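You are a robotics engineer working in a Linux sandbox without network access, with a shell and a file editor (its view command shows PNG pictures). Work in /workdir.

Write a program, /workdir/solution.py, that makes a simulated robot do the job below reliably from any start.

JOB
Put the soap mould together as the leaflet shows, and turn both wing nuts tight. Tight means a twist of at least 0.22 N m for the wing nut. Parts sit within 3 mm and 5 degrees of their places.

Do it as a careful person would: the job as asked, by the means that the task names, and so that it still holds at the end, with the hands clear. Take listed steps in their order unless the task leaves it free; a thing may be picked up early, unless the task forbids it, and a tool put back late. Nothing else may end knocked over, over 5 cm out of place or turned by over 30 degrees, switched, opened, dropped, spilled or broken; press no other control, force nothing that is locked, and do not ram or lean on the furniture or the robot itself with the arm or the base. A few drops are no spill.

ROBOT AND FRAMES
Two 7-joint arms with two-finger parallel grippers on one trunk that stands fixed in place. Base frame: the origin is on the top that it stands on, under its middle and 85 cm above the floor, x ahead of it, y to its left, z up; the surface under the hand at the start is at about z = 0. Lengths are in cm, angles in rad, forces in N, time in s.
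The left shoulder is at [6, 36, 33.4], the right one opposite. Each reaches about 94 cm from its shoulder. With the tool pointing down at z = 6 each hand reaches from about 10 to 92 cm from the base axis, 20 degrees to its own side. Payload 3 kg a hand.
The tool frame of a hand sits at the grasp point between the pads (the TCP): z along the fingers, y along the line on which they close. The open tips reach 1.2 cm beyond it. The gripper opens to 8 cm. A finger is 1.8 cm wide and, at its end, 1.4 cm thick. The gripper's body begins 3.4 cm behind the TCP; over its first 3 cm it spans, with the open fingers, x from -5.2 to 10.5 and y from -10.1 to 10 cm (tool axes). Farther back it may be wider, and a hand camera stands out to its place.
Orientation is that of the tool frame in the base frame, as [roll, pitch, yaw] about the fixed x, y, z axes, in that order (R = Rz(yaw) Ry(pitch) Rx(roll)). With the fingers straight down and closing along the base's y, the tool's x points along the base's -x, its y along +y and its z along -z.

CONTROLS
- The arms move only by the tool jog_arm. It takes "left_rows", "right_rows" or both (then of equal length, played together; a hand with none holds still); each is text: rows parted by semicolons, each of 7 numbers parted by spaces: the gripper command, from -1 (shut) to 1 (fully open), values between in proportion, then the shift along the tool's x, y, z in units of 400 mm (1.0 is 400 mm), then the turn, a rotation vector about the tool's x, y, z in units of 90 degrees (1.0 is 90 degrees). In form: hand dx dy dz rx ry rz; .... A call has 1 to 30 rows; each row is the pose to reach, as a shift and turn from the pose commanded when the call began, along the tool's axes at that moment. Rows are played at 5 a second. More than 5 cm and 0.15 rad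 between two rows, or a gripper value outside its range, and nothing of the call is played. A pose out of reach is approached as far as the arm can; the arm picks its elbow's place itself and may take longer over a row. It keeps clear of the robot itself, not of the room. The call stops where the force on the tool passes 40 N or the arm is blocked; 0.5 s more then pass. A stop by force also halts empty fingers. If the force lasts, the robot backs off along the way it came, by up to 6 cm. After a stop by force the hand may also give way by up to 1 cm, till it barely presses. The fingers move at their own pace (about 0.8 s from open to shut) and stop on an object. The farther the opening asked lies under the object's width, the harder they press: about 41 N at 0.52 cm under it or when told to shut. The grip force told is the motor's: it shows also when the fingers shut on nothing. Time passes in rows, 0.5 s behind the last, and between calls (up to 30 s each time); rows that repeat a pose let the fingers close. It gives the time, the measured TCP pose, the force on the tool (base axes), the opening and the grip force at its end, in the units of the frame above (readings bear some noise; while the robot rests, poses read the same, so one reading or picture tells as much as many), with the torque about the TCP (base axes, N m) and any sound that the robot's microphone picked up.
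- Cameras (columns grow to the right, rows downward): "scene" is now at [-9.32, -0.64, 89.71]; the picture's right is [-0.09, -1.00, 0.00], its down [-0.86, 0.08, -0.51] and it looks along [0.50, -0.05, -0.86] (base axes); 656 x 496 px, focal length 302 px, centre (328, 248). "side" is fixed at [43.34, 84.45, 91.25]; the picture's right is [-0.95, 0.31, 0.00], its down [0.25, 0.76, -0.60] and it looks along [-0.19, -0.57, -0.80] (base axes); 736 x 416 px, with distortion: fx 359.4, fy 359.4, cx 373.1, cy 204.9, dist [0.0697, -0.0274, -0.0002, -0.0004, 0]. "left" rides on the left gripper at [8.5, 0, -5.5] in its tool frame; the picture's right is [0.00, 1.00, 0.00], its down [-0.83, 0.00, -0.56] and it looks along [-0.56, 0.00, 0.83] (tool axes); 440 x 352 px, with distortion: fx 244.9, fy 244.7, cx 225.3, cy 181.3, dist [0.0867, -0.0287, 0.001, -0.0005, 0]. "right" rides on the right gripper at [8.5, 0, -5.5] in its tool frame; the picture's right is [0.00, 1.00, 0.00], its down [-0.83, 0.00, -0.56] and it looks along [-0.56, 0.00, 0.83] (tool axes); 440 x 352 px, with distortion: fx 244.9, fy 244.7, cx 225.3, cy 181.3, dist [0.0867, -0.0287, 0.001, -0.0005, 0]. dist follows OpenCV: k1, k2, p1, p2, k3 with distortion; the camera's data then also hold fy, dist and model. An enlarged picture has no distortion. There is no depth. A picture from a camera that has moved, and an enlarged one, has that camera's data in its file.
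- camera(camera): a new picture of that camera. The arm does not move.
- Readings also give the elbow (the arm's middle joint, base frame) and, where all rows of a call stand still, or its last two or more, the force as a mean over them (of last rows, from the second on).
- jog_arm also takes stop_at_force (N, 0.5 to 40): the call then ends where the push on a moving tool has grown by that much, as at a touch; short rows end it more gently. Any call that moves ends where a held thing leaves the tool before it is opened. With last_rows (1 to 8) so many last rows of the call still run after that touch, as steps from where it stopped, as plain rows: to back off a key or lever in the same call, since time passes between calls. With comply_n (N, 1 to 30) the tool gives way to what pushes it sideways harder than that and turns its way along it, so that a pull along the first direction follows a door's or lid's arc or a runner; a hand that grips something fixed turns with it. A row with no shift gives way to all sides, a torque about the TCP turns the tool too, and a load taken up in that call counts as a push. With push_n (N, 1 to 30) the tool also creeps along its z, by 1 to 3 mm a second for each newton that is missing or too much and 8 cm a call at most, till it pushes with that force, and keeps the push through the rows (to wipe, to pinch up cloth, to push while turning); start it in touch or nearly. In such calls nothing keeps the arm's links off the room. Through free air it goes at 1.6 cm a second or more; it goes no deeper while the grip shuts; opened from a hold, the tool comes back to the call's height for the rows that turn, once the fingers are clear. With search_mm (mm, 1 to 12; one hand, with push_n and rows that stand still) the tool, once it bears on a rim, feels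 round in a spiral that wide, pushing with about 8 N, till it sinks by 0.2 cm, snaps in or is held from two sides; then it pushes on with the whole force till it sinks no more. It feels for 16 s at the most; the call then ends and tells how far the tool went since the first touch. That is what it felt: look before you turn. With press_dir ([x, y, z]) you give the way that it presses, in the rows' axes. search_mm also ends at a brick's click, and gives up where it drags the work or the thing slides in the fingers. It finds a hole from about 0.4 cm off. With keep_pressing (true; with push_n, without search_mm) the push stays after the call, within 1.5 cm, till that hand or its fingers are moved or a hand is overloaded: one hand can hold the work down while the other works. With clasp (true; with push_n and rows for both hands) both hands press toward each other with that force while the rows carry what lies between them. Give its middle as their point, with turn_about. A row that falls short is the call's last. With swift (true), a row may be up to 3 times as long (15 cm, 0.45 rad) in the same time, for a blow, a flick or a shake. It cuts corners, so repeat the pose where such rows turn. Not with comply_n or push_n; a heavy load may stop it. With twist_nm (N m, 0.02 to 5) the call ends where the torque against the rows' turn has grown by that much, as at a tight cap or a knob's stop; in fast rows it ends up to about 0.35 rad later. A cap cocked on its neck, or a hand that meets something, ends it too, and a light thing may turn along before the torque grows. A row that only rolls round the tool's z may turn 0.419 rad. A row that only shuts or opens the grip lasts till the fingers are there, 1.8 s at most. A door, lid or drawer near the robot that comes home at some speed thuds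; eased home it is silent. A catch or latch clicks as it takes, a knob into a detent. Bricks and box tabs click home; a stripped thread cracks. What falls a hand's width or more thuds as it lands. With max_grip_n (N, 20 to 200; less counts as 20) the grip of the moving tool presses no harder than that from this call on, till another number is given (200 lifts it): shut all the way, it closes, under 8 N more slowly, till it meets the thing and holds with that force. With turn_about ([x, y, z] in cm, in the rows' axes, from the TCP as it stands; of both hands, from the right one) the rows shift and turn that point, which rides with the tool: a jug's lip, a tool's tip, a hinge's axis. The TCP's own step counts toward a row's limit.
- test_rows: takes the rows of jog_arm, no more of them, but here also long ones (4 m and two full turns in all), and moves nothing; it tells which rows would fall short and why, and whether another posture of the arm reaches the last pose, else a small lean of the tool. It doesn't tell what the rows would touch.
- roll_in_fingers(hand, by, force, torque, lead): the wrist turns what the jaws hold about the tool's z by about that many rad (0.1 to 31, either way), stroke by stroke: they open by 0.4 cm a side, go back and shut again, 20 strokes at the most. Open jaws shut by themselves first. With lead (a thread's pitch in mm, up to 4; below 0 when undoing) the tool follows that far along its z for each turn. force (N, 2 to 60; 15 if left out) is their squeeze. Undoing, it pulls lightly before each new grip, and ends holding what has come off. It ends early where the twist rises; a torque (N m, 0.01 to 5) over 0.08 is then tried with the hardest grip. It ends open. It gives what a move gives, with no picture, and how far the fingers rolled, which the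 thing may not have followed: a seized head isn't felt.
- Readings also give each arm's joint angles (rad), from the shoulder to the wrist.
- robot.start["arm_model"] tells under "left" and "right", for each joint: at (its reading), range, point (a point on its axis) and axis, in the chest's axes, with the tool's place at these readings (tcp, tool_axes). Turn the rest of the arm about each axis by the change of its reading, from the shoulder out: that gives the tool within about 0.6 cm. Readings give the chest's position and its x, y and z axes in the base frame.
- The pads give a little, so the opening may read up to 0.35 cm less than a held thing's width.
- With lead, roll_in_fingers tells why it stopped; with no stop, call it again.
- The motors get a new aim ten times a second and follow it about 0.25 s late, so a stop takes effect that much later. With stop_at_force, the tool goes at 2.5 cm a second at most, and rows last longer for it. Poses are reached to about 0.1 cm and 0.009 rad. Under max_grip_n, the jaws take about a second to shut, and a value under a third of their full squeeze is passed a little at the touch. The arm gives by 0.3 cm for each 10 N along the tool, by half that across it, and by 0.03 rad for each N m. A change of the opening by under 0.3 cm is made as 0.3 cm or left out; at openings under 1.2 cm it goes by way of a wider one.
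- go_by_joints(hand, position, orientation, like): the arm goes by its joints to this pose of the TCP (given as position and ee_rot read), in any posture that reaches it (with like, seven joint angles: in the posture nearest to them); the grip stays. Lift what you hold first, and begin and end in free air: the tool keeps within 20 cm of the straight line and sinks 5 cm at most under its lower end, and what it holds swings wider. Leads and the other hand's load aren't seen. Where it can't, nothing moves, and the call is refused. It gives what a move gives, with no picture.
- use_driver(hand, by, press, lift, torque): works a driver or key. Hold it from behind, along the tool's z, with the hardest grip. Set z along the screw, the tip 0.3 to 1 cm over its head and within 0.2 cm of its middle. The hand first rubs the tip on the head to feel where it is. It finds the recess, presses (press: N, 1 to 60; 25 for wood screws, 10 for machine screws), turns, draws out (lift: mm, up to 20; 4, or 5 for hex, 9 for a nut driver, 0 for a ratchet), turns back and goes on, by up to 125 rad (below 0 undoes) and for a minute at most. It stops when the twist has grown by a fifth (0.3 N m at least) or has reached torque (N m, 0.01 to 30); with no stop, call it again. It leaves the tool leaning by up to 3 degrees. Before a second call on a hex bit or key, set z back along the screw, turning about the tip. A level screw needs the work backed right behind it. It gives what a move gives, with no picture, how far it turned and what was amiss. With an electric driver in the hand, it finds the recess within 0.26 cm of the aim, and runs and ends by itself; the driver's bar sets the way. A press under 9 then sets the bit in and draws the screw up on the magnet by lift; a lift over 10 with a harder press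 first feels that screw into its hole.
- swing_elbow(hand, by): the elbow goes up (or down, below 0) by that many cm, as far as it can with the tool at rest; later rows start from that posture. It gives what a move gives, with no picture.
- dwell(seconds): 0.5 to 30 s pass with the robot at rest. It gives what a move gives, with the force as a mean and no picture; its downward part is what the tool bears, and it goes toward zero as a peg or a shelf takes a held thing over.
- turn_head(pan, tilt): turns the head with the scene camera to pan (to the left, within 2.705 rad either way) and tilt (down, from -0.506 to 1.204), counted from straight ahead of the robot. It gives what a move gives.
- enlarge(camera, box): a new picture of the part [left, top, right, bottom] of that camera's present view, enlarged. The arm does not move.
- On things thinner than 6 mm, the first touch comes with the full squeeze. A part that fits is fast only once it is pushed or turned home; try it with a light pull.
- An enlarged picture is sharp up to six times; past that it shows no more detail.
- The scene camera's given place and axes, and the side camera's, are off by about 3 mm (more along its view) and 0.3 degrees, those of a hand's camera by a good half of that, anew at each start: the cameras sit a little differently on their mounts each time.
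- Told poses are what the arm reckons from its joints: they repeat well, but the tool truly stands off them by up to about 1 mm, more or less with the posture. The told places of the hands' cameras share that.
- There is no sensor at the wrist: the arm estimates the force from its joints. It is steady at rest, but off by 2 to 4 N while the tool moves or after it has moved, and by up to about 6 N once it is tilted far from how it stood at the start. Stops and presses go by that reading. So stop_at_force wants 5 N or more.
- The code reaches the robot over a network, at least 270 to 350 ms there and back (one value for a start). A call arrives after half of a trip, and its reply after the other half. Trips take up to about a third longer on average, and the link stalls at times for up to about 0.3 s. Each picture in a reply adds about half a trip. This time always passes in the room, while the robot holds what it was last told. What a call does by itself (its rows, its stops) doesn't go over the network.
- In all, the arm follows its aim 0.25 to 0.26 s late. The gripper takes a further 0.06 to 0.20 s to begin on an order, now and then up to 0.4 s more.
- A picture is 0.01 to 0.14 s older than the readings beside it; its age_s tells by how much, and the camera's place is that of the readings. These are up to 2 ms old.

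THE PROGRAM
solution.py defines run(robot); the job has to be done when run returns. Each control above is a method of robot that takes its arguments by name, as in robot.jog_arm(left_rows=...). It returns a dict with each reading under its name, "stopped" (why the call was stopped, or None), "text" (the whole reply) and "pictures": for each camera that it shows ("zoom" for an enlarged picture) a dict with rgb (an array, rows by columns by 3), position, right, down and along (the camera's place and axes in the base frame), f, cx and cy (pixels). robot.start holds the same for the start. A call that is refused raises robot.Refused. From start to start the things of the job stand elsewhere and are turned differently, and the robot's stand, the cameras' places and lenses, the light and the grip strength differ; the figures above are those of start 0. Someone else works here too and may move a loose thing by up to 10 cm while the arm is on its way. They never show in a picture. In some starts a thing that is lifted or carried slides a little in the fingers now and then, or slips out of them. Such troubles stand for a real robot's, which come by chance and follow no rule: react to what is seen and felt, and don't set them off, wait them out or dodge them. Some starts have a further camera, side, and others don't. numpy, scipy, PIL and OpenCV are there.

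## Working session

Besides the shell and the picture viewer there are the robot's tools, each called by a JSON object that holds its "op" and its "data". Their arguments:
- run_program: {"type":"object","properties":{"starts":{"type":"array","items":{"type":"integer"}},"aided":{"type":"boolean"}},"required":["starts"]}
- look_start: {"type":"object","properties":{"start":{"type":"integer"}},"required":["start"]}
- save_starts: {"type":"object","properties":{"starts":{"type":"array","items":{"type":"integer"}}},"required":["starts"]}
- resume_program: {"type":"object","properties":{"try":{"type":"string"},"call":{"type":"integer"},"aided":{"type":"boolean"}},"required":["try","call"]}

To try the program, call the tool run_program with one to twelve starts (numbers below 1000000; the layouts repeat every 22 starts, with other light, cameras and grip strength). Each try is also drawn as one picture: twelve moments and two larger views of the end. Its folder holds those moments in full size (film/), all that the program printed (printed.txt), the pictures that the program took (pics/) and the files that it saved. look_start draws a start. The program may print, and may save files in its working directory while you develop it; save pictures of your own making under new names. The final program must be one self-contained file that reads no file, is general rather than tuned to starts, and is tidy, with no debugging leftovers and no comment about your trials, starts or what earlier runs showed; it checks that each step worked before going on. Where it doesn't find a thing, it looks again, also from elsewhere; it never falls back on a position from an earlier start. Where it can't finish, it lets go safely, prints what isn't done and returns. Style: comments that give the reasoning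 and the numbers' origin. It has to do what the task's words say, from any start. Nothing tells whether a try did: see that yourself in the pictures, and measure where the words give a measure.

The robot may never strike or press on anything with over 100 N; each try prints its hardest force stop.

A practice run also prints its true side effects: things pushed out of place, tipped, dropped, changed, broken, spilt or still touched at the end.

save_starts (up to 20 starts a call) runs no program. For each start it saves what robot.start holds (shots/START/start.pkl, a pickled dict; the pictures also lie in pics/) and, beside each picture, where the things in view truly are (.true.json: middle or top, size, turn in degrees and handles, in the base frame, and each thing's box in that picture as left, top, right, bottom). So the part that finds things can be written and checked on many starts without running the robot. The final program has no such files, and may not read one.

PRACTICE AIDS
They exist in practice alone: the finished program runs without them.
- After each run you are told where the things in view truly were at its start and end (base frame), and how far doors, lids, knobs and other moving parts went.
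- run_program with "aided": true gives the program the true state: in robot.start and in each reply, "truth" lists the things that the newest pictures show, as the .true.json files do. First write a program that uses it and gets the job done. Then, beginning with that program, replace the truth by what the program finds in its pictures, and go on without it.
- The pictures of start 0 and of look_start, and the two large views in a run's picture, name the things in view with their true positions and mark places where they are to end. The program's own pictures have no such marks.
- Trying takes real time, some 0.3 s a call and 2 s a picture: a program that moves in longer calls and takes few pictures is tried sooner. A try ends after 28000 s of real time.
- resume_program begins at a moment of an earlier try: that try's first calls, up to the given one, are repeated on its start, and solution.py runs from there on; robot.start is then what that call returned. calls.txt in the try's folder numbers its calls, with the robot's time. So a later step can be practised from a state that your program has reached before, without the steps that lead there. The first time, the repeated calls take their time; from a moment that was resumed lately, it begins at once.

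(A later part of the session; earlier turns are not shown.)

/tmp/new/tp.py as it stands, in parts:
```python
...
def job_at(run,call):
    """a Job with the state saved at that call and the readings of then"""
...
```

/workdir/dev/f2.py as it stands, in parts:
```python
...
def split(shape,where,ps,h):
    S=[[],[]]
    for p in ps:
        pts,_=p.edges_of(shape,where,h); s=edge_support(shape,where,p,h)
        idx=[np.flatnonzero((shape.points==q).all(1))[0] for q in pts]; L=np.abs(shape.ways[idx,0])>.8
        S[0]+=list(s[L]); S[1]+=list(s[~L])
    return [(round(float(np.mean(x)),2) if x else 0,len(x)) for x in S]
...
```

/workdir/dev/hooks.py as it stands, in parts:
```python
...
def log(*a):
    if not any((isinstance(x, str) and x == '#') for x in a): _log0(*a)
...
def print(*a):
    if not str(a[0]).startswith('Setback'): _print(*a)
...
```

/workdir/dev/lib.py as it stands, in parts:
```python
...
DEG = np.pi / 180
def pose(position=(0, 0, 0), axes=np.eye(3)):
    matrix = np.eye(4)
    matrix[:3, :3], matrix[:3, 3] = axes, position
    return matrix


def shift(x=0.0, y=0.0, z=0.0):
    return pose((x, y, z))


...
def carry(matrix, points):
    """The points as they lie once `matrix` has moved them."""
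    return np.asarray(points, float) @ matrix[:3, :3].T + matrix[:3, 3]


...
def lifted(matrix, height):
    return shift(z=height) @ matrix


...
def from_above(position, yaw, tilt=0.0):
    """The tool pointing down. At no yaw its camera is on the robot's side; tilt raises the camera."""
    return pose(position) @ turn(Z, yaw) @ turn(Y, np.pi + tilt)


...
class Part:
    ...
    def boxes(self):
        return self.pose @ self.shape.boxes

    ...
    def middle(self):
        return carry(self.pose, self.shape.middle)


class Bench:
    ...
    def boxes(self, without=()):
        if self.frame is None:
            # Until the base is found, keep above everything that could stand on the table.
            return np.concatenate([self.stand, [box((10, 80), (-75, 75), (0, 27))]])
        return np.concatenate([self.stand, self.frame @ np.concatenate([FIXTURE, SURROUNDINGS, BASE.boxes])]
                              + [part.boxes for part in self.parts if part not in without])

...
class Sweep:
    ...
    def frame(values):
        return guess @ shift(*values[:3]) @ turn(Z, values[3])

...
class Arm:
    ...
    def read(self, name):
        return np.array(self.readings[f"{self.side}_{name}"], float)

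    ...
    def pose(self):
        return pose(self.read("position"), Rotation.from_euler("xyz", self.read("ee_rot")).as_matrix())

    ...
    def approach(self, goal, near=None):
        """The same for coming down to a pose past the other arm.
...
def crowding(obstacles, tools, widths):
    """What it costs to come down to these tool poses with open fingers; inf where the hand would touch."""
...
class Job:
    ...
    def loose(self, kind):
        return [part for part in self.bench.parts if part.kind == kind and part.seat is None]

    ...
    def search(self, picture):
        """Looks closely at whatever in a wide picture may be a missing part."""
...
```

View /workdir/runs/066_start233/film.png

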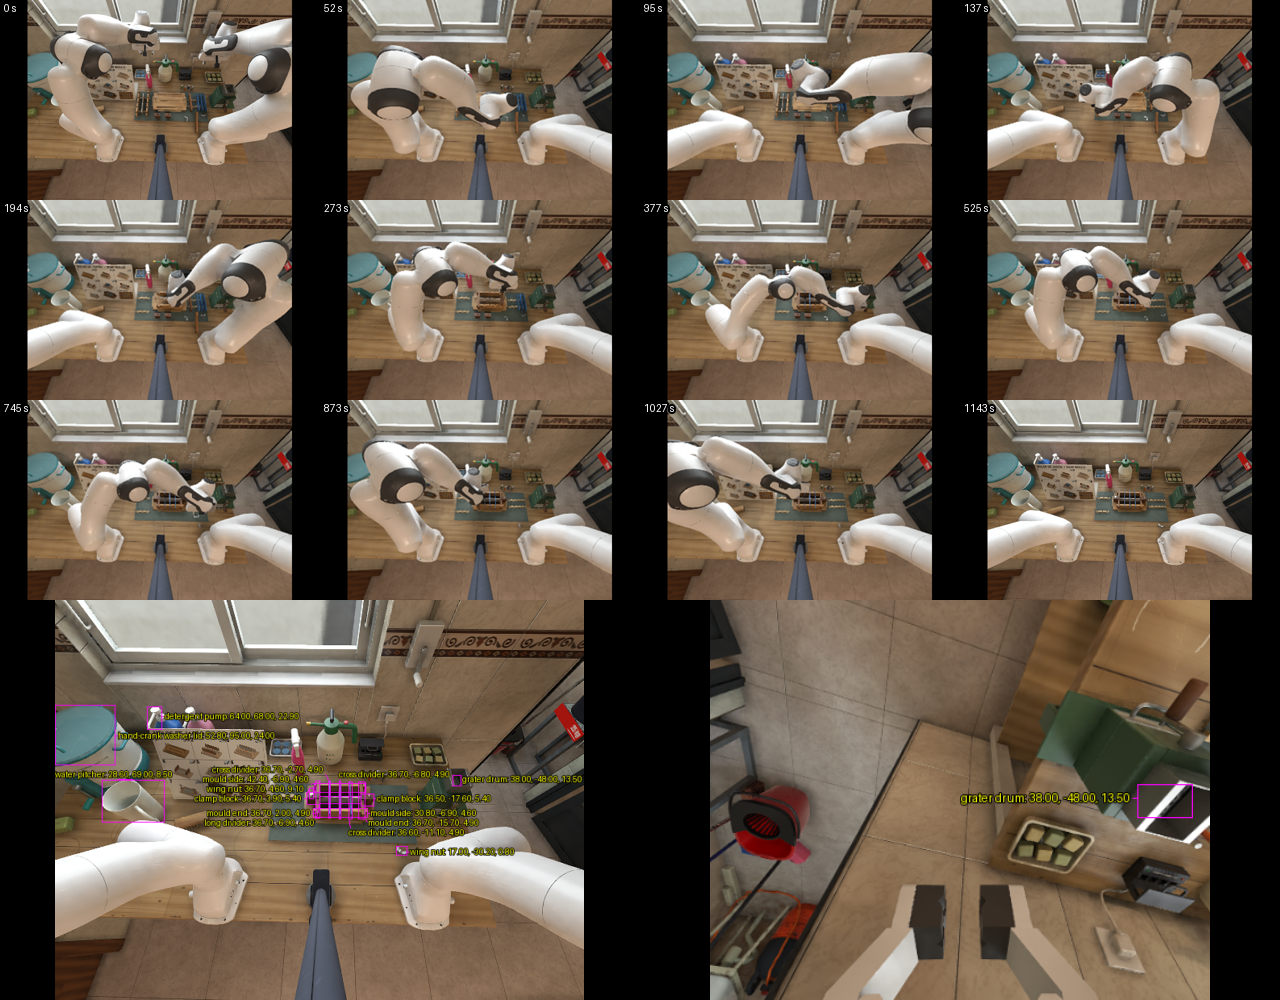

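```bash
cd /workdir; P="." W=220 dev/lg 066_start233 316 336 | grep -v -E "fit_pose|route" ; P="." W=220 dev/lg 066_start233 520 534 | grep -v -E "route"
```

```text
 316 598.2 . jog l [ 23.62 -28.13 2.58] F [-1.1 1. 0.7] M [ 0.09 -0.13 -0.02] w 1.39 
 317 599.7 . jog l [ 23.62 -28.13 2.58] F [-1.1 1.1 0.9] M [ 0.08 -0.12 -0.01] w 2.29 
 318 601.5 . jog l [ 23.59 -28.15 8.61] F [ 1. -1.2 0. ] M [ 0.2 -0.01 -0.09] w 2.29 
 319 603.1 . go_ l [ 26.21 -29.3 12.27] F [ 0.9 -0.4 0.6] M [ 0.07 -0.29 0.13] w 2.29 
 321 606.2 . go_ l [ 30.51 -28.21 11.47] F [-0.5 -0.7 0.5] M [ 0.11 -0.14 -0.02] w 2.29 
 322 606.2 recognise nut [ 23.64 -27.82 1.82]
 322 606.2 recognise -> 0.71 [-13.51 -21.91 1.59] r[ 87.9 -16.3 147.6] 1.2s
 322 606.2 fit_next STATE nut [ 0. 11.45 8.7 ]
 322 606.2 plan_detour -> c18.4 6.6s
 322 606.2 plan_detour -> c11.0 5.7s
 322 606.2 take left nut c11.0 at[0.21 0.73 1.98] w4.05 tilt 40->-30 from [-13.5 -21.88 1.73] r[ 90. -16. 147.] to [-12.65 -21. 1.2 ] r[ 19.3 -5.4 -74.9]
 323 622.1 . jog l [ 30.49 -28.21 11.45] F [-0.6 -0.7 0.5] M [ 0.11 -0.15 -0.02] w 4.89 
 324 625.0 . go_ l [ 24.27 -26.99 7.46] F [-0.4 -0.5 2.4] M [ 0.25 -0.42 0.1 ] w 4.89 
 326 627.9 . jog l [ 24.26 -26.98 4.97] F [1.1 1.3 2.6] M [ 0.04 -0.25 0.12] w 4.89 {'stop_at_force': 8} 
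 327 629.8 . jog l [ 24.19 -27.03 3.03] F [-0.4 0.8 1.4] M [ 0.17 -0.31 0.15] w 4.89 {'stop_at_force': 8} 
 328 632.6 . jog l [ 24.27 -26.96 2.36] F [ 0.1 -2.5 5.1] M [ 0.3 -0.35 -0.1 ] w 4.89 {'stop_at_force': 14} 
 329 634.6 . jog l [ 24.32 -26.98 2.36] F [-1.4 -0.3 8.2] M [ 0.2 -0.39 -0.01] w 3.91 
 330 636.1 . jog l [ 24.22 -26.97 4.22] F [-0.1 2.1 1.8] M [ 0.13 -0.43 0.08] w 3.83 
 330 636.1 set_down [-12.65 -21. 1.2 ] r[ 19.3 -5.4 -74.9]
 331 637.4 . go_ l [ 24.22 -26.92 8.23] F [0.3 0.5 1.5] M [ 0.26 -0.33 0.07] w 3.83 
 331 637.4 REFUSED go_by_joints it found no way there; nothing moved
 332 639.2 . go_ l [ 24.17 -26.85 18.28] F [1.2 0.7 1.3] M [-0.08 -0.31 0.04] w 3.83 
 332 639.2 REFUSED go_by_joints it found no way there; nothing moved
 333 641.0 . go_ l [ 24.13 -26.82 28.3 ] F [0.4 1.6 2.1] M [ 0.08 -0.38 -0.18] w 3.83 
 333 641.0 REFUSED go_by_joints it found no way there; nothing moved
 334 645.1 . go_ l [ 24.02 -27.33 17.3 ] F [-0.3 -1. 0. ] M [ 0.23 -0.38 0.13] w 3.82 
 335 646.9 . go_ l [ 23.91 -27.62 14.97] F [-1.1 1.1 0.4] M [ 0.08 -0.11 0.22] w 0.0 stopped (left hand): the held thing left the tool; the commanded pose is now the measured 
 335 646.9 recover SETBACK the left arm was stopped on its way: stopped (left hand): the held thing left the tool; the commanded pose is now the measured one
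 336 648.4 . jog l [ 23.94 -27.61 15.06] F [-1.2 0.7 0.7] M [-0.08 -0.14 0.16] w 1.2 
 520 1034.7 . jog l [ 25.88 -28.4 12.15] F [-0.6 1.8 0.6] M [-0.07 -0.4 0.19] w 5.42 
 520 1034.7 fit_next STATE nut [ 0. -11.45 8.7 ]
 520 1034.7 plan_detour -> NONE 4.1s
 520 1034.7 plan_rescue -> c21.9 6.5s
 520 1034.7 take left nut c21.9 at[ 0.29 1.43 -0.44] w1.50 tilt 40->40 from [-19.34 -21.98 0.83] r[ 90. 16. -15.] to [-20. -1.97 0.83] r[90. 16. 0.1]
 521 1047.0 . jog l [ 25.89 -28.4 12.13] F [-0.6 1.8 0.6] M [-0.07 -0.4 0.19] w 2.31 
 522 1048.6 . go_ l [ 18.01 -28.51 7.11] F [-0.7 -0.4 3.4] M [ 0.32 -0.51 -0.08] w 2.31 
 523 1048.6 fit_pose -> nut 0.70 [-19.28 -22.03 0.83] r[ 90.1 16. -15.5] moved [ 0.07 0.02 0.03 0.27 -0.49 0.02] 0.0s
 524 1051.0 . jog l [ 18.15 -28.53 5.33] F [-0.9 -0.3 2.8] M [ 0.28 -0.53 0.07] w 2.31 {'stop_at_force': 8} 
 524 1051.0 recover SETBACK the left hand is held up on its way down
 525 1052.5 . jog l [ 18.07 -28.6 9.33] F [0.1 0.1 1.9] M [ 0.11 -0.38 0.28] w 2.31 
 525 1052.5 fit_next STATE nut [ 0. -11.45 8.7 ]
 525 1052.5 plan_detour -> NONE 5.1s
 525 1052.5 plan_rescue -> c21.8 7.0s
 525 1052.5 take left nut c21.8 at[-0.29 1.77 -0.02] w1.40 tilt -30->-30 from [-19.28 -22.03 0.83] r[ 90.1 16. -15.5] to [-10.9 -20.48 1.73] r[90.1 16. 60.1]
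 526 1066.0 . jog l [ 18.1 -28.59 9.31] F [0. 0.1 1.9] M [ 0.11 -0.38 0.28] w 2.31 
 527 1070.9 . go_ l [ 22.58 -17.28 16.59] F [-1. -0.2 1.4] M [-0.09 -0.33 0.13] w 2.31 
 528 1072.6 . go_ l [ 17.55 -28.8 7.62] F [-0.6 1.3 1. ] M [ 0.04 -0.27 0. ] w 2.31 
 529 1072.6 fit_pose -> nut 0.70 [-19.2 -21.93 0.82] r[ 90.1 16. -15.5] moved [ 0.05 0.01 -0.12 -0.08 0.03 -0.05] 0.0s
 530 1075.5 . jog l [ 17.62 -28.75 5.13] F [1.9 0.9 2.1] M [ 0.07 -0.27 -0.09] w 2.31 {'stop_at_force': 8} 
 531 1077.3 . jog l [ 17.64 -28.76 3.11] F [1.9 1.1 1.1] M [ 0.15 -0.19 0.19] w 2.31 {'stop_at_force': 8} 
 532 1080.0 . jog l [ 17.73 -28.72 2.38] F [ 0. -0.5 1.7] M [ 0.27 -0.48 -0.16] w 2.31 {'stop_at_force': 14} 
 533 1081.6 . jog l [ 17.73 -28.72 2.38] F [-0.5 -0.7 0.7] M [ 0.06 -0.43 -0.1 ] w 0.0 
 533 1081.6 recover SETBACK the nut is not in the fingers
 534 1083.1 . jog l [ 17.74 -28.72 2.38] F [-0.5 -0.7 0.7] M [ 0.06 -0.42 -0.11] w 1.2 
```

```bash
cd /workdir; cat dev/src/10_geometry.py | sed -n 1,80p; cat dev/src/40_chain.py
```

```text
# ----------------------------------------------------------------------------
# Poses: 4 x 4 matrices, lengths in cm
# ----------------------------------------------------------------------------

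X, Y, Z = np.eye(3)
DEG = np.pi / 180


def pose(position=(0, 0, 0), axes=np.eye(3)):
    matrix = np.eye(4)
    matrix[:3, :3], matrix[:3, 3] = axes, position
    return matrix


def shift(x=0.0, y=0.0, z=0.0):
    return pose((x, y, z))


def turn(axis, angle=1.0):
    return pose(axes=cv2.Rodrigues(np.asarray(axis, float) * angle)[0])


def inv(matrix):
    return pose(-matrix[:3, :3].T @ matrix[:3, 3], matrix[:3, :3].T)


def carry(matrix, points):
    """The points as they lie once `matrix` has moved them."""
    return np.asarray(points, float) @ matrix[:3, :3].T + matrix[:3, 3]


def unit(vectors):
    return vectors / np.maximum(np.linalg.norm(vectors, axis=-1, keepdims=True), 1e-9)


def cross(a, b):
    """The same as np.cross, but several times as fast on small arrays."""
    return a[..., [1, 2, 0]] * b[..., [2, 0, 1]] - a[..., [2, 0, 1]] * b[..., [1, 2, 0]]


def step_of(matrix):
    """A pose as six numbers: its shift and its rotation vector."""
    return np.r_[matrix[:3, 3], Rotation.from_matrix(matrix[:3, :3]).as_rotvec()]


def from_step(step):
    return pose(step[:3], cv2.Rodrigues(np.asarray(step[3:], float))[0])


def gap(a, b):
    """Distance and angle between two poses."""
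    step = step_of(inv(a) @ b)
    return np.linalg.norm(step[:3]), np.linalg.norm(step[3:])


def between(a, b, share):
    return a @ from_step(step_of(inv(a) @ b) * share)


def lifted(matrix, height):
    return shift(z=height) @ matrix


def tool_pose(position, closing, pointing):
    """The tool with its fingers along `pointing`, closing along `closing`."""
    y, z = unit(np.asarray(closing, float)), unit(np.asarray(pointing, float))
    return pose(position, np.c_[np.cross(y, z), y, z])


def from_above(position, yaw, tilt=0.0):
    """The tool pointing down. At no yaw its camera is on the robot's side; tilt raises the camera."""
    return pose(position) @ turn(Z, yaw) @ turn(Y, np.pi + tilt)


def yaw_of(matrix):
    return np.arctan2(matrix[1, 0], matrix[0, 0])


# ----------------------------------------------------------------------------
# The arm's joints
# ----------------------------------------------------------------------------

class Chain:
    """Kinematics of one arm, from the model that the robot gives."""

    def __init__(self, start, side):
        model = start["arm_model"][side]
        chest = pose(start["chest position"], np.array(start["chest axes"]).T)
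        self.at = np.array(model["at"])
        self.low, self.high = np.array(model["range"]).T
        self.points = carry(chest, model["point"])
        self.axes = unit(np.array(model["axis"]) @ chest[:3, :3].T)
        self.tool = chest @ pose(model["tcp"], np.array(model["tool_axes"]).T)
        self.shoulder = self.points[0]
        # The turn about each joint's axis, as the matrix for Rodrigues' formula.
        self.twists = np.array([pose(point) @ np.pad(np.cross(np.eye(3), axis), (0, 1)) @ pose(-point)
                                for point, axis in zip(self.points, self.axes)])
        # The joints that roll (1, 3, 5, 7) count the other way round on one arm.
        self.sense = np.sign(self.axes[0, 2])

    def forward(self, joints):
        """Tool poses, joint points and joint axes for rows of joint angles."""
        angles = (np.atleast_2d(joints) - self.at)[..., None, None]
        turns = np.eye(4) + np.sin(angles) * self.twists + (1 - np.cos(angles)) * (self.twists @ self.twists)
        links = np.stack(list(itertools.accumulate(turns.transpose(1, 0, 2, 3), np.matmul)), 1)
        points, lines = ((links[..., :3, :3] @ each[..., None])[..., 0] for each in (self.points, self.axes))
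        return links[:, 6] @ self.tool, points + links[..., :3, 3], lines

    def solve(self, target, joints, rounds=25, hold_third=False):
        """Damped least squares from each row of `joints`; tells which arrived."""
        joints = np.array(np.atleast_2d(joints), float)
        arm = 30.0  # cm that weigh as much as one rad
        for _ in range(rounds):
            tools, points, lines = self.forward(joints)
            twist = Rotation.from_matrix(target[:3, :3] @ tools[:, :3, :3].transpose(0, 2, 1))
            miss = np.c_[(target[:3, 3] - tools[:, :3, 3]) / arm, twist.as_rotvec()]
            arrived = np.abs(miss).max(1) < 2e-3
            if arrived.all():
                break
            slopes = np.concatenate([cross(lines, tools[:, None, :3, 3] - points) / arm, lines], 2)
            if hold_third:
                slopes[:, 2] = 0
            normal = slopes.transpose(0, 2, 1) @ slopes + 1e-3 * np.eye(6)
            change = (slopes @ np.linalg.solve(normal, miss[..., None]))[..., 0]
            change /= np.maximum(1, np.abs(change).max(1, keepdims=True) / 0.5)
            joints = joints + change
            joints[:, :6] = np.clip(joints[:, :6], self.low[:6], self.high[:6])
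        joints[:, 6] = (joints[:, 6] - self.mid[6] + np.pi) % (2 * np.pi) + self.mid[6] - np.pi
        return joints, arrived

    def limbs(self, joints, spare=0.0):
        """Boxes round the shoulder (two), the upper arm, the elbow, the forearm and the bow that holds the wrist."""
        _, points, lines = self.forward(joints)
        shoulder, elbow, wrist = points[:, 1], points[:, 3], points[:, 5]
        bend = shoulder + 19 * self.sense * lines[:, 2]
        along, inward = unit(wrist - elbow), self.sense * lines[:, 5]
        boxes = np.tile(np.eye(4), (len(points), 6, 1, 1))
        # Each runs between two points and has half a width along a joint's axis, and half a thickness.
        for limb, (first, last, hinge, width, thickness) in enumerate([
                (shoulder - 7.5 * Z, shoulder + 7.5 * Z, lines[:, 1], 10, 5.5),
                (shoulder - 6 * Z, shoulder + 6 * Z, lines[:, 1], 13, 3.5),
                (shoulder, bend, lines[:, 1], 6.5, 6),
                (bend, elbow + 7 * unit(elbow - bend), lines[:, 3], 12, 7),
                (elbow - 7 * along, wrist + 5.5 * along, inward, 6, 6),
                (wrist - 22 * along + 8 * inward, wrist + 4.5 * along + 8 * inward, inward, 4.5, 4.5)]):
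            third = unit(cross(last - first, hinge))
            boxes[:, limb, :3] = np.stack([(last - first) / 2, (width + spare) * unit(cross(third, last - first)),
                                           (thickness + spare) * third, (first + last) / 2], 2)
        return boxes

    @property
    def mid(self):
        return (self.low + self.high) / 2

    def room(self, joints):
        """How far the tightest joint is from its stop."""
        return np.minimum(joints - self.low, self.high - joints).min(-1)

    def strain(self, joints):
        """Low for a plain posture: elbow up, no joint near its stop, and neither
        shoulder nor wrist so straight that two of their axes line up."""
        joints = np.atleast_2d(joints)
        near = np.maximum(0, 0.5 - np.minimum(joints - self.low, self.high - joints))
        return (8 * (near ** 2).sum(1) + 0.5 * joints[:, 2] ** 2 + 0.05 * joints[:, 4] ** 2
                + 2 * np.maximum(0, 0.25 - np.abs(joints[:, 1]))
                + 2 * np.maximum(0, 0.35 - np.abs(joints[:, 5])))

    def postures(self, target):
        """Joint angles that reach a tool pose, the plainest first."""
        wrist = carry(target, (0, 0, -20)) - self.shoulder
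        bearing = np.arctan2(wrist[1], wrist[0]) * self.sense
        seeds = [(bearing - 0.7 * third, 0.4, third, 2.1, fifth, 0.9, self.mid[6])
                 for third in (0, -0.4, 0.4, -0.9, 0.9) for fifth in (0, -1.5, 1.5)]
        seeds = np.array(seeds)
        # Spin the last joint first so that the search begins near the right roll.
        tools = self.forward(seeds)[0]
        spin = np.arctan2(tools[:, :3, 1] @ target[:3, 0] - tools[:, :3, 0] @ target[:3, 1],
                          tools[:, :3, 0] @ target[:3, 0] + tools[:, :3, 1] @ target[:3, 1])
        seeds[:, 6] += spin * np.sign(self.axes[6] @ self.tool[:3, 2])
        joints, arrived = self.solve(target, seeds, hold_third=True)
        joints = joints[arrived & (self.room(joints) > 0.12)]
        joints = joints[np.sort(np.unique(joints.round(1), axis=0, return_index=True)[1])]
        return joints[np.argsort(self.strain(joints))]
```

```bash
cd /workdir; cat > /tmp/t.py <<'E'
from tp import *
import time
job=job_at('066_start233',540); b=job.bench; arms=job.arms
part=job.loose('wing nut')[0]; print(part.middle, b.frame[:3,3], [a.chain.shoulder for a in arms], [len(a.mishaps) for a in arms])
spots=carry(part.pose,part.shape.spots); aside=np.linalg.norm((spots-part.middle)[:,:2],axis=1)
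holds=[(np.r_[part.middle[:2],spots[aside<aside.min()+1,2].max()],0,5),(carry(part.pose,.6*Z),2,0)]
fixed=b.boxes((part,)); obst=np.concatenate([fixed,lifted(part.boxes,-.6)])
for point,width,_ in holds:
    print('hold',point.round(1),width)
    for tilt in range(-7,8):
        row=''
        for h in range(24):
            tool=from_above(point+.3*Z,h*15*DEG,tilt*10*DEG)@shift(np.clip(tilt/5,-.9,.9),0,-1.2)
            if width and abs(tool[:3,1]@part.pose[:3,2])>.55: row+='  - '; continue
            if crowding(fixed,[tool],[width])[0]==np.inf: row+='  # '; continue
            if crowding(obst,[tool],[width])[0]==np.inf: row+='  n '; continue
            c=[a.approach(tool)[1] for a in (job.left,job.right)]
            row+=' '+('L' if c[0]<np.inf else '.')+('R' if c[1]<np.inf else '.')+' '
        print(f'{tilt*10:4d}',row)
E
dev/py /tmp/t.py; P="." W=300 dev/lg 066_start233 524 524 | head -3; grep -n "^524\|^525" runs/066_start233/calls.txt
```

```text
[ 17.01 -30.25   0.8 ] [36.67 -6.8  -0.03] [array([ 6.  , 36.02, 33.4 ]), array([  6.  , -35.98,  33.4 ])] [0, 0]
hold [ 17.  -30.3   1.6] 0
 -70   #   #   #   #   #   #   #   #   #   #   #   #   #   #   #   #   #   #   #   #   #   #   #   # 
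 -60   #   #   #   #   #   #   #   #   #   #   #   #   #   #   #   #   #   #   #   #   #   #   #   # 
 -50   #   #   #   #   #   #   #   #   #   #   #   #   #   #   #   #   #   #   #   #   #   #   #   # 
 -40   #   #   #   #   #   #   #   #   #   #   #   #   #   #   #   #   #   #   #   #   #   #   #   # 
 -30   #   #   #   #   #   #   #   #   #   #   #   #   #   #   #   #   #   #   #   #   #   #   #   # 
 -20   #   #   #   #   #   #   #   #   #   #   #   #   #   #   #   #   #   #   #   #   #   #   #   # 
 -10   #   #   #   #   #   #   #   #   #   #   #   #   #   #   #   #   #   #   #   #   #   #   #   # 
   0   #   #   #   #   #   #   #   #   #   #   #   #   #   #   #   #   #   #   #   #   #   #   #   # 
  10   #   #   #   #   #   #   #   #   #   #   #   #   #   #   #   #   #   #   #   #   #   #   #   # 
  20   #   #   #   #   #   #   #   #   #   #   #   #   #   #   #   #   #   #   #   #   #   #   #   # 
  30   #   #   #   #   #   #   #   #   #   #   #   #   #   #   #   #   #   #   #   #   #   #   #   # 
  40   #   #   #   #   #   #   #   #   #   #   #   #   #   #   #   #   #   #   #   #   #   #   #   # 
  50   #  L.  L.  L.  L.   #   #   #   #   #   #   #   #   #   #   #   #   #   #   #   #   #   #   # 
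  60   #   #   #   #   #   #   #   #   #   #   #   #   #   #   #   #   #   #   #   #   #   #   #   # 
  70   #   #   #   #   #   #   #   #   #   #   #   #   #   #   #   #   #   #   #   #   #   #   #   # 
hold [ 16.7 -29.9   0.8] 2
 -70   -   -   -   -   -   -   -   #   #   #   #   #   -   -   -   -   -   -   -   #   #   #   #   # 
 -60   -   -   -   -   -   -   -   #   #   #   #   #   -   -   -   -   -   -   -   #   #   #   #   # 
 -50   -   -   -   -   -   -   -   #   #   #   #   #   -   -   -   -   -   -   -   #   #   #   #   # 
 -40   -   -   -   -   -   -   -   #   #   #   #   #   -   -   -   -   -   -   -   #   #   #   #   # 
 -30   -   -   -   -   -   -   -   #   #   #   #   #   -   -   -   -   -   -   -   #   #   #   #   # 
 -20   -   -   -   -   -   -   -   #   #   #   #   #   -   -   -   -   -   -   -   #   #   #   #   # 
 -10   -   -   -   -   -   -   -   #   #   #   #   #   -   -   -   -   -   -   -   #   #   #   #   # 
   0   -   -   -   -   -   -   -   #   #   #   #   #   -   -   -   -   -   -   -   #   #   #   #   # 
  10   -   -   -   -   -   -   -   #   #   #   #   #   -   -   -   -   -   -   -   #   #   #   #   # 
  20   -   -   -   -   -   -   -   #   #   #   #   #   -   -   -   -   -   -   -   #   #   #   #   # 
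  30   -   -   -   -   -   -   -   #   #   #   #   #   -   -   -   -   -   -   -   #   #   #   #   # 
  40   -   -   -   -   -   -   -   #   #   #   #   #   -   -   -   -   -   -   -   #   #   #   #   # 
  50   -   -   -   -   -   -   -   #   #   #   #   #   -   -   -   -   -   -   -   #   #   #   #   # 
  60   -   -   -   -   -   -   -   #   #   #   #   #   -   -   -   -   -   -   -   #   #   #   #   # 
  70   -   -   -   -   -   -   -   #   #   #   #   #   -   -   -   -   -   -   -   #   #   #   #   # 
 524 1051.0 . jog l [ 18.15 -28.53 5.33] F [-0.9 -0.3 2.8] M [ 0.28 -0.53 0.07] w 2.31 {'stop_at_force': 8} 
 524 1051.0 recover SETBACK the left hand is held up on its way down
524:524 1051.0 s jog_arm
525:525 1052.5 s jog_arm
```

```bash
cd /workdir; cat > /tmp/t.py <<'E'
import glob,re,numpy as np,collections
R=collections.Counter(); drops=[]; tot=collections.Counter()
for f in sorted(glob.glob('/workdir/runs/*/log.txt')):
    run=f.split('/')[-2]
    if int(run[:3])<40: continue
    L=open(f).read().split('\n'); held=None; pos=None; pend=None; frame=None; hs=[]
    tot['runs']+=1
    for i,l in enumerate(L):
        m=re.search(r'calibrate -> \[([^\]]*)\]',l)
        if m: frame=np.array(m.group(1).split(),float)
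        m=re.search(r'\. (jog|go_) [lr] \[([^\]]*)\].* w ([\d.]+)',l)
        if m:
            prev=pos; pos=np.array(m.group(2).split(),float)
            if m.group(1)=='go_': tot['go']+=1
        m=re.search(r'take (left|right) (wing nut|\w+ ?\w*) c',l)
        if m: held=m.group(2)
        if re.search('STATE|check_seat $|recognise [a-z]',l): held=None
        if 'REFUSED' in l: R[(held is not None, l.split('REFUSED')[1][:60])]+=1; 
        if 'REFUSED' in l and held: print(run,l[:12],held,pos)
        if 'SETBACK' in l and held=='wing nut' and ('left the tool' in l or 'not in the fingers' in l): pend=(run,l.split()[0],pos.copy(),'left' in l.split('SETBACK')[1][20:])
        m=re.search(r'recognise -> ([\d.]+) \[([^\]]*)\]',l)
        if m and pend and float(m.group(1))>.48 and frame is not None:
            p=np.array(m.group(2).split(),float)+frame; drops.append((pend[2][2],np.linalg.norm((p-pend[2])[:2]),pend[0],pend[1],pend[2],p.round(1))); pend=None
print(tot,R)
for d in sorted(drops,key=lambda d:d[0]):
    if d[0]>3.6: print(f'{d[0]:5.1f} {d[1]:5.1f}',*d[2:])
E
python /tmp/t.py
```

```text
040_start111  453  935.8  wing nut [ 24.15 -21.99   4.23]
040_start115  298  540.1  wing nut [ 23.81 -21.77   4.15]
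040_start126  286  530.9  wing nut [ 18.62 -17.69   4.27]
040_start126  287  533.1  wing nut [ 23.17 -10.61  14.56]
040_start126  288  535.3  wing nut [25.88 -6.34 20.71]
040_start126  289  537.0  wing nut [25.85 -6.37 24.79]
040_start126  311  594.8  wing nut [ 22.17 -18.6    6.05]
040_start126  312  596.7  wing nut [ 22.17 -18.59  16.08]
040_start126  313  598.7  wing nut [ 25.29 -11.14  21.63]
040_start45  428  812.4  wing nut [ 24.23 -21.91   8.28]
040_start89  441  843.3  wing nut [ 24.01 -22.04   8.19]
040_start89  441  843.3  wing nut [ 24.01 -22.04   8.19]
042_start136  437  815.1  wing nut [ 19.18 -16.85   4.16]
042_start137  298  537.5  wing nut [ 23.99 -21.76   8.16]
042_start137  298  537.5  wing nut [ 23.99 -21.76   8.16]
042_start138  341  636.6  wing nut [ 23.44 -13.58   8.22]
042_start138  342  638.3  wing nut [ 23.45 -13.57  18.18]
042_start138  343  640.1  wing nut [26.1  -8.09 22.88]
042_start141  303  559.9  wing nut [ 24.26 -21.88   8.22]
043_start145  296  536.6  wing nut [ 24.38 -27.12   4.19]
043_start145  297  538.5  wing nut [ 24.36 -27.09  14.19]
043_start145  298  540.5  wing nut [ 24.44 -27.07  24.24]
043_start147  319  612.3  wing nut [ 25.03 -11.12  15.69]
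043_start147  320  614.1  wing nut [27.05 -6.63 21.42]
043_start147  321  616.1  wing nut [37.11 -6.62 21.45]
043_start147  465  925.6  wing nut [ 19.5  -17.45  14.19]
043_start148  316  572.4  wing nut [ 18.3  -13.52   3.9 ]
043_start148  317  574.5  wing nut [22.97 -8.09 14.37]
043_start148  317  574.5  wing nut [22.97 -8.09 14.37]
044_start151  282  537.1  wing nut [ 21.39 -17.09  14.21]
044_start151  283  538.9  wing nut [ 21.42 -17.09  18.2 ]
044_start154  313  612.3  wing nut [ 19.66 -17.18   8.22]
044_start155  466  920.2  wing nut [ 24.11 -21.89   8.17]
053_start181  429  824.0  wing nut [ 24.04 -21.59   8.22]
059_start205  482  887.0  wing nut [ 24.17 -21.77   8.23]
064_start229  473  931.0  wing nut [ 24.32 -22.71  15.21]
065_start155  469  933.5  wing nut [ 24.11 -21.82   8.19]
066_start233  331  637.4  wing nut [ 24.22 -26.92   8.23]
066_start233  332  639.2  wing nut [ 24.17 -26.85  18.28]
066_start233  333  641.0  wing nut [ 24.13 -26.82  28.3 ]
066_start235  282  534.1  wing nut [ 18.46 -23.36   4.61]
066_start235  304  585.3  wing nut [ 19.16 -16.82   5.16]
066_start235  461  903.3  wing nut [ 19.33 -17.38  15.13]
066_start236  322  620.6  wing nut [22.9  -6.37 18.17]
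066_start236  322  620.6  wing nut [22.9  -6.37 18.17]
066_start236  323  624.0  wing nut [22.86  3.64 18.2 ]
066_start236  324  627.2  wing nut [22.93 -6.41 18.21]
066_start236  325  629.0  wing nut [22.93 -6.44 22.23]
066_start236  325  629.0  wing nut [22.93 -6.44 22.23]
066_start236  531 1076.1  wing nut [ 18.53 -17.62   8.19]
066_start237  488  981.2  wing nut [ 24.2  -22.06   8.16]
Counter({'go': 6309, 'runs': 55}) Counter({(True, ' go_by_joints it found no way there; nothing moved'): 51})
  3.7   1.4 064_start228 392 [ 24.32 -17.85   3.66] [ 23.  -17.8   0.8]
  4.2   1.9 040_start133 437 [ 24.62 -22.22   4.18] [ 23.4 -23.6   1.6]
  5.5   0.5 044_start156 411 [ 23.41 -12.78   5.46] [ 23.2 -12.3   1.6]
  7.0   2.1 066_start237 293 [ 24.97 -15.56   6.98] [ 24.2 -13.6   1.6]
  9.0   3.6 064_start228 536 [39.    2.36  9.04] [39.1  6.   2.9]
  9.2   1.5 066_start233 386 [ 23.8  -27.88   9.2 ] [ 23.7 -29.4   1.5]
  9.2   0.7 066_start232 442 [ 20.46 -12.88   9.21] [ 20.  -12.3   1. ]
 11.4   0.1 064_start231 342 [39.17  1.15 11.36] [39.3  1.1  2.6]
 11.5   1.4 064_start228 359 [39.26  5.34 11.47] [39.3  3.9  3.8]
 11.5   0.1 064_start229 366 [39.17  0.3  11.49] [39.3  0.4  2.6]
 14.6   2.0 042_start138 344 [ 24.93 -13.25  14.55] [ 23.  -13.7   0.8]
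 15.0   6.6 066_start233 335 [ 23.91 -27.62  14.97] [ 17.4 -29.    0.4]
 15.1   4.4 066_start237 490 [ 22.99 -24.3   15.05] [ 18.9 -22.7  -0. ]
 16.0   7.2 043_start148 290 [ 22.77 -18.07  16.04] [ 19.2 -11.8   1.7]
```

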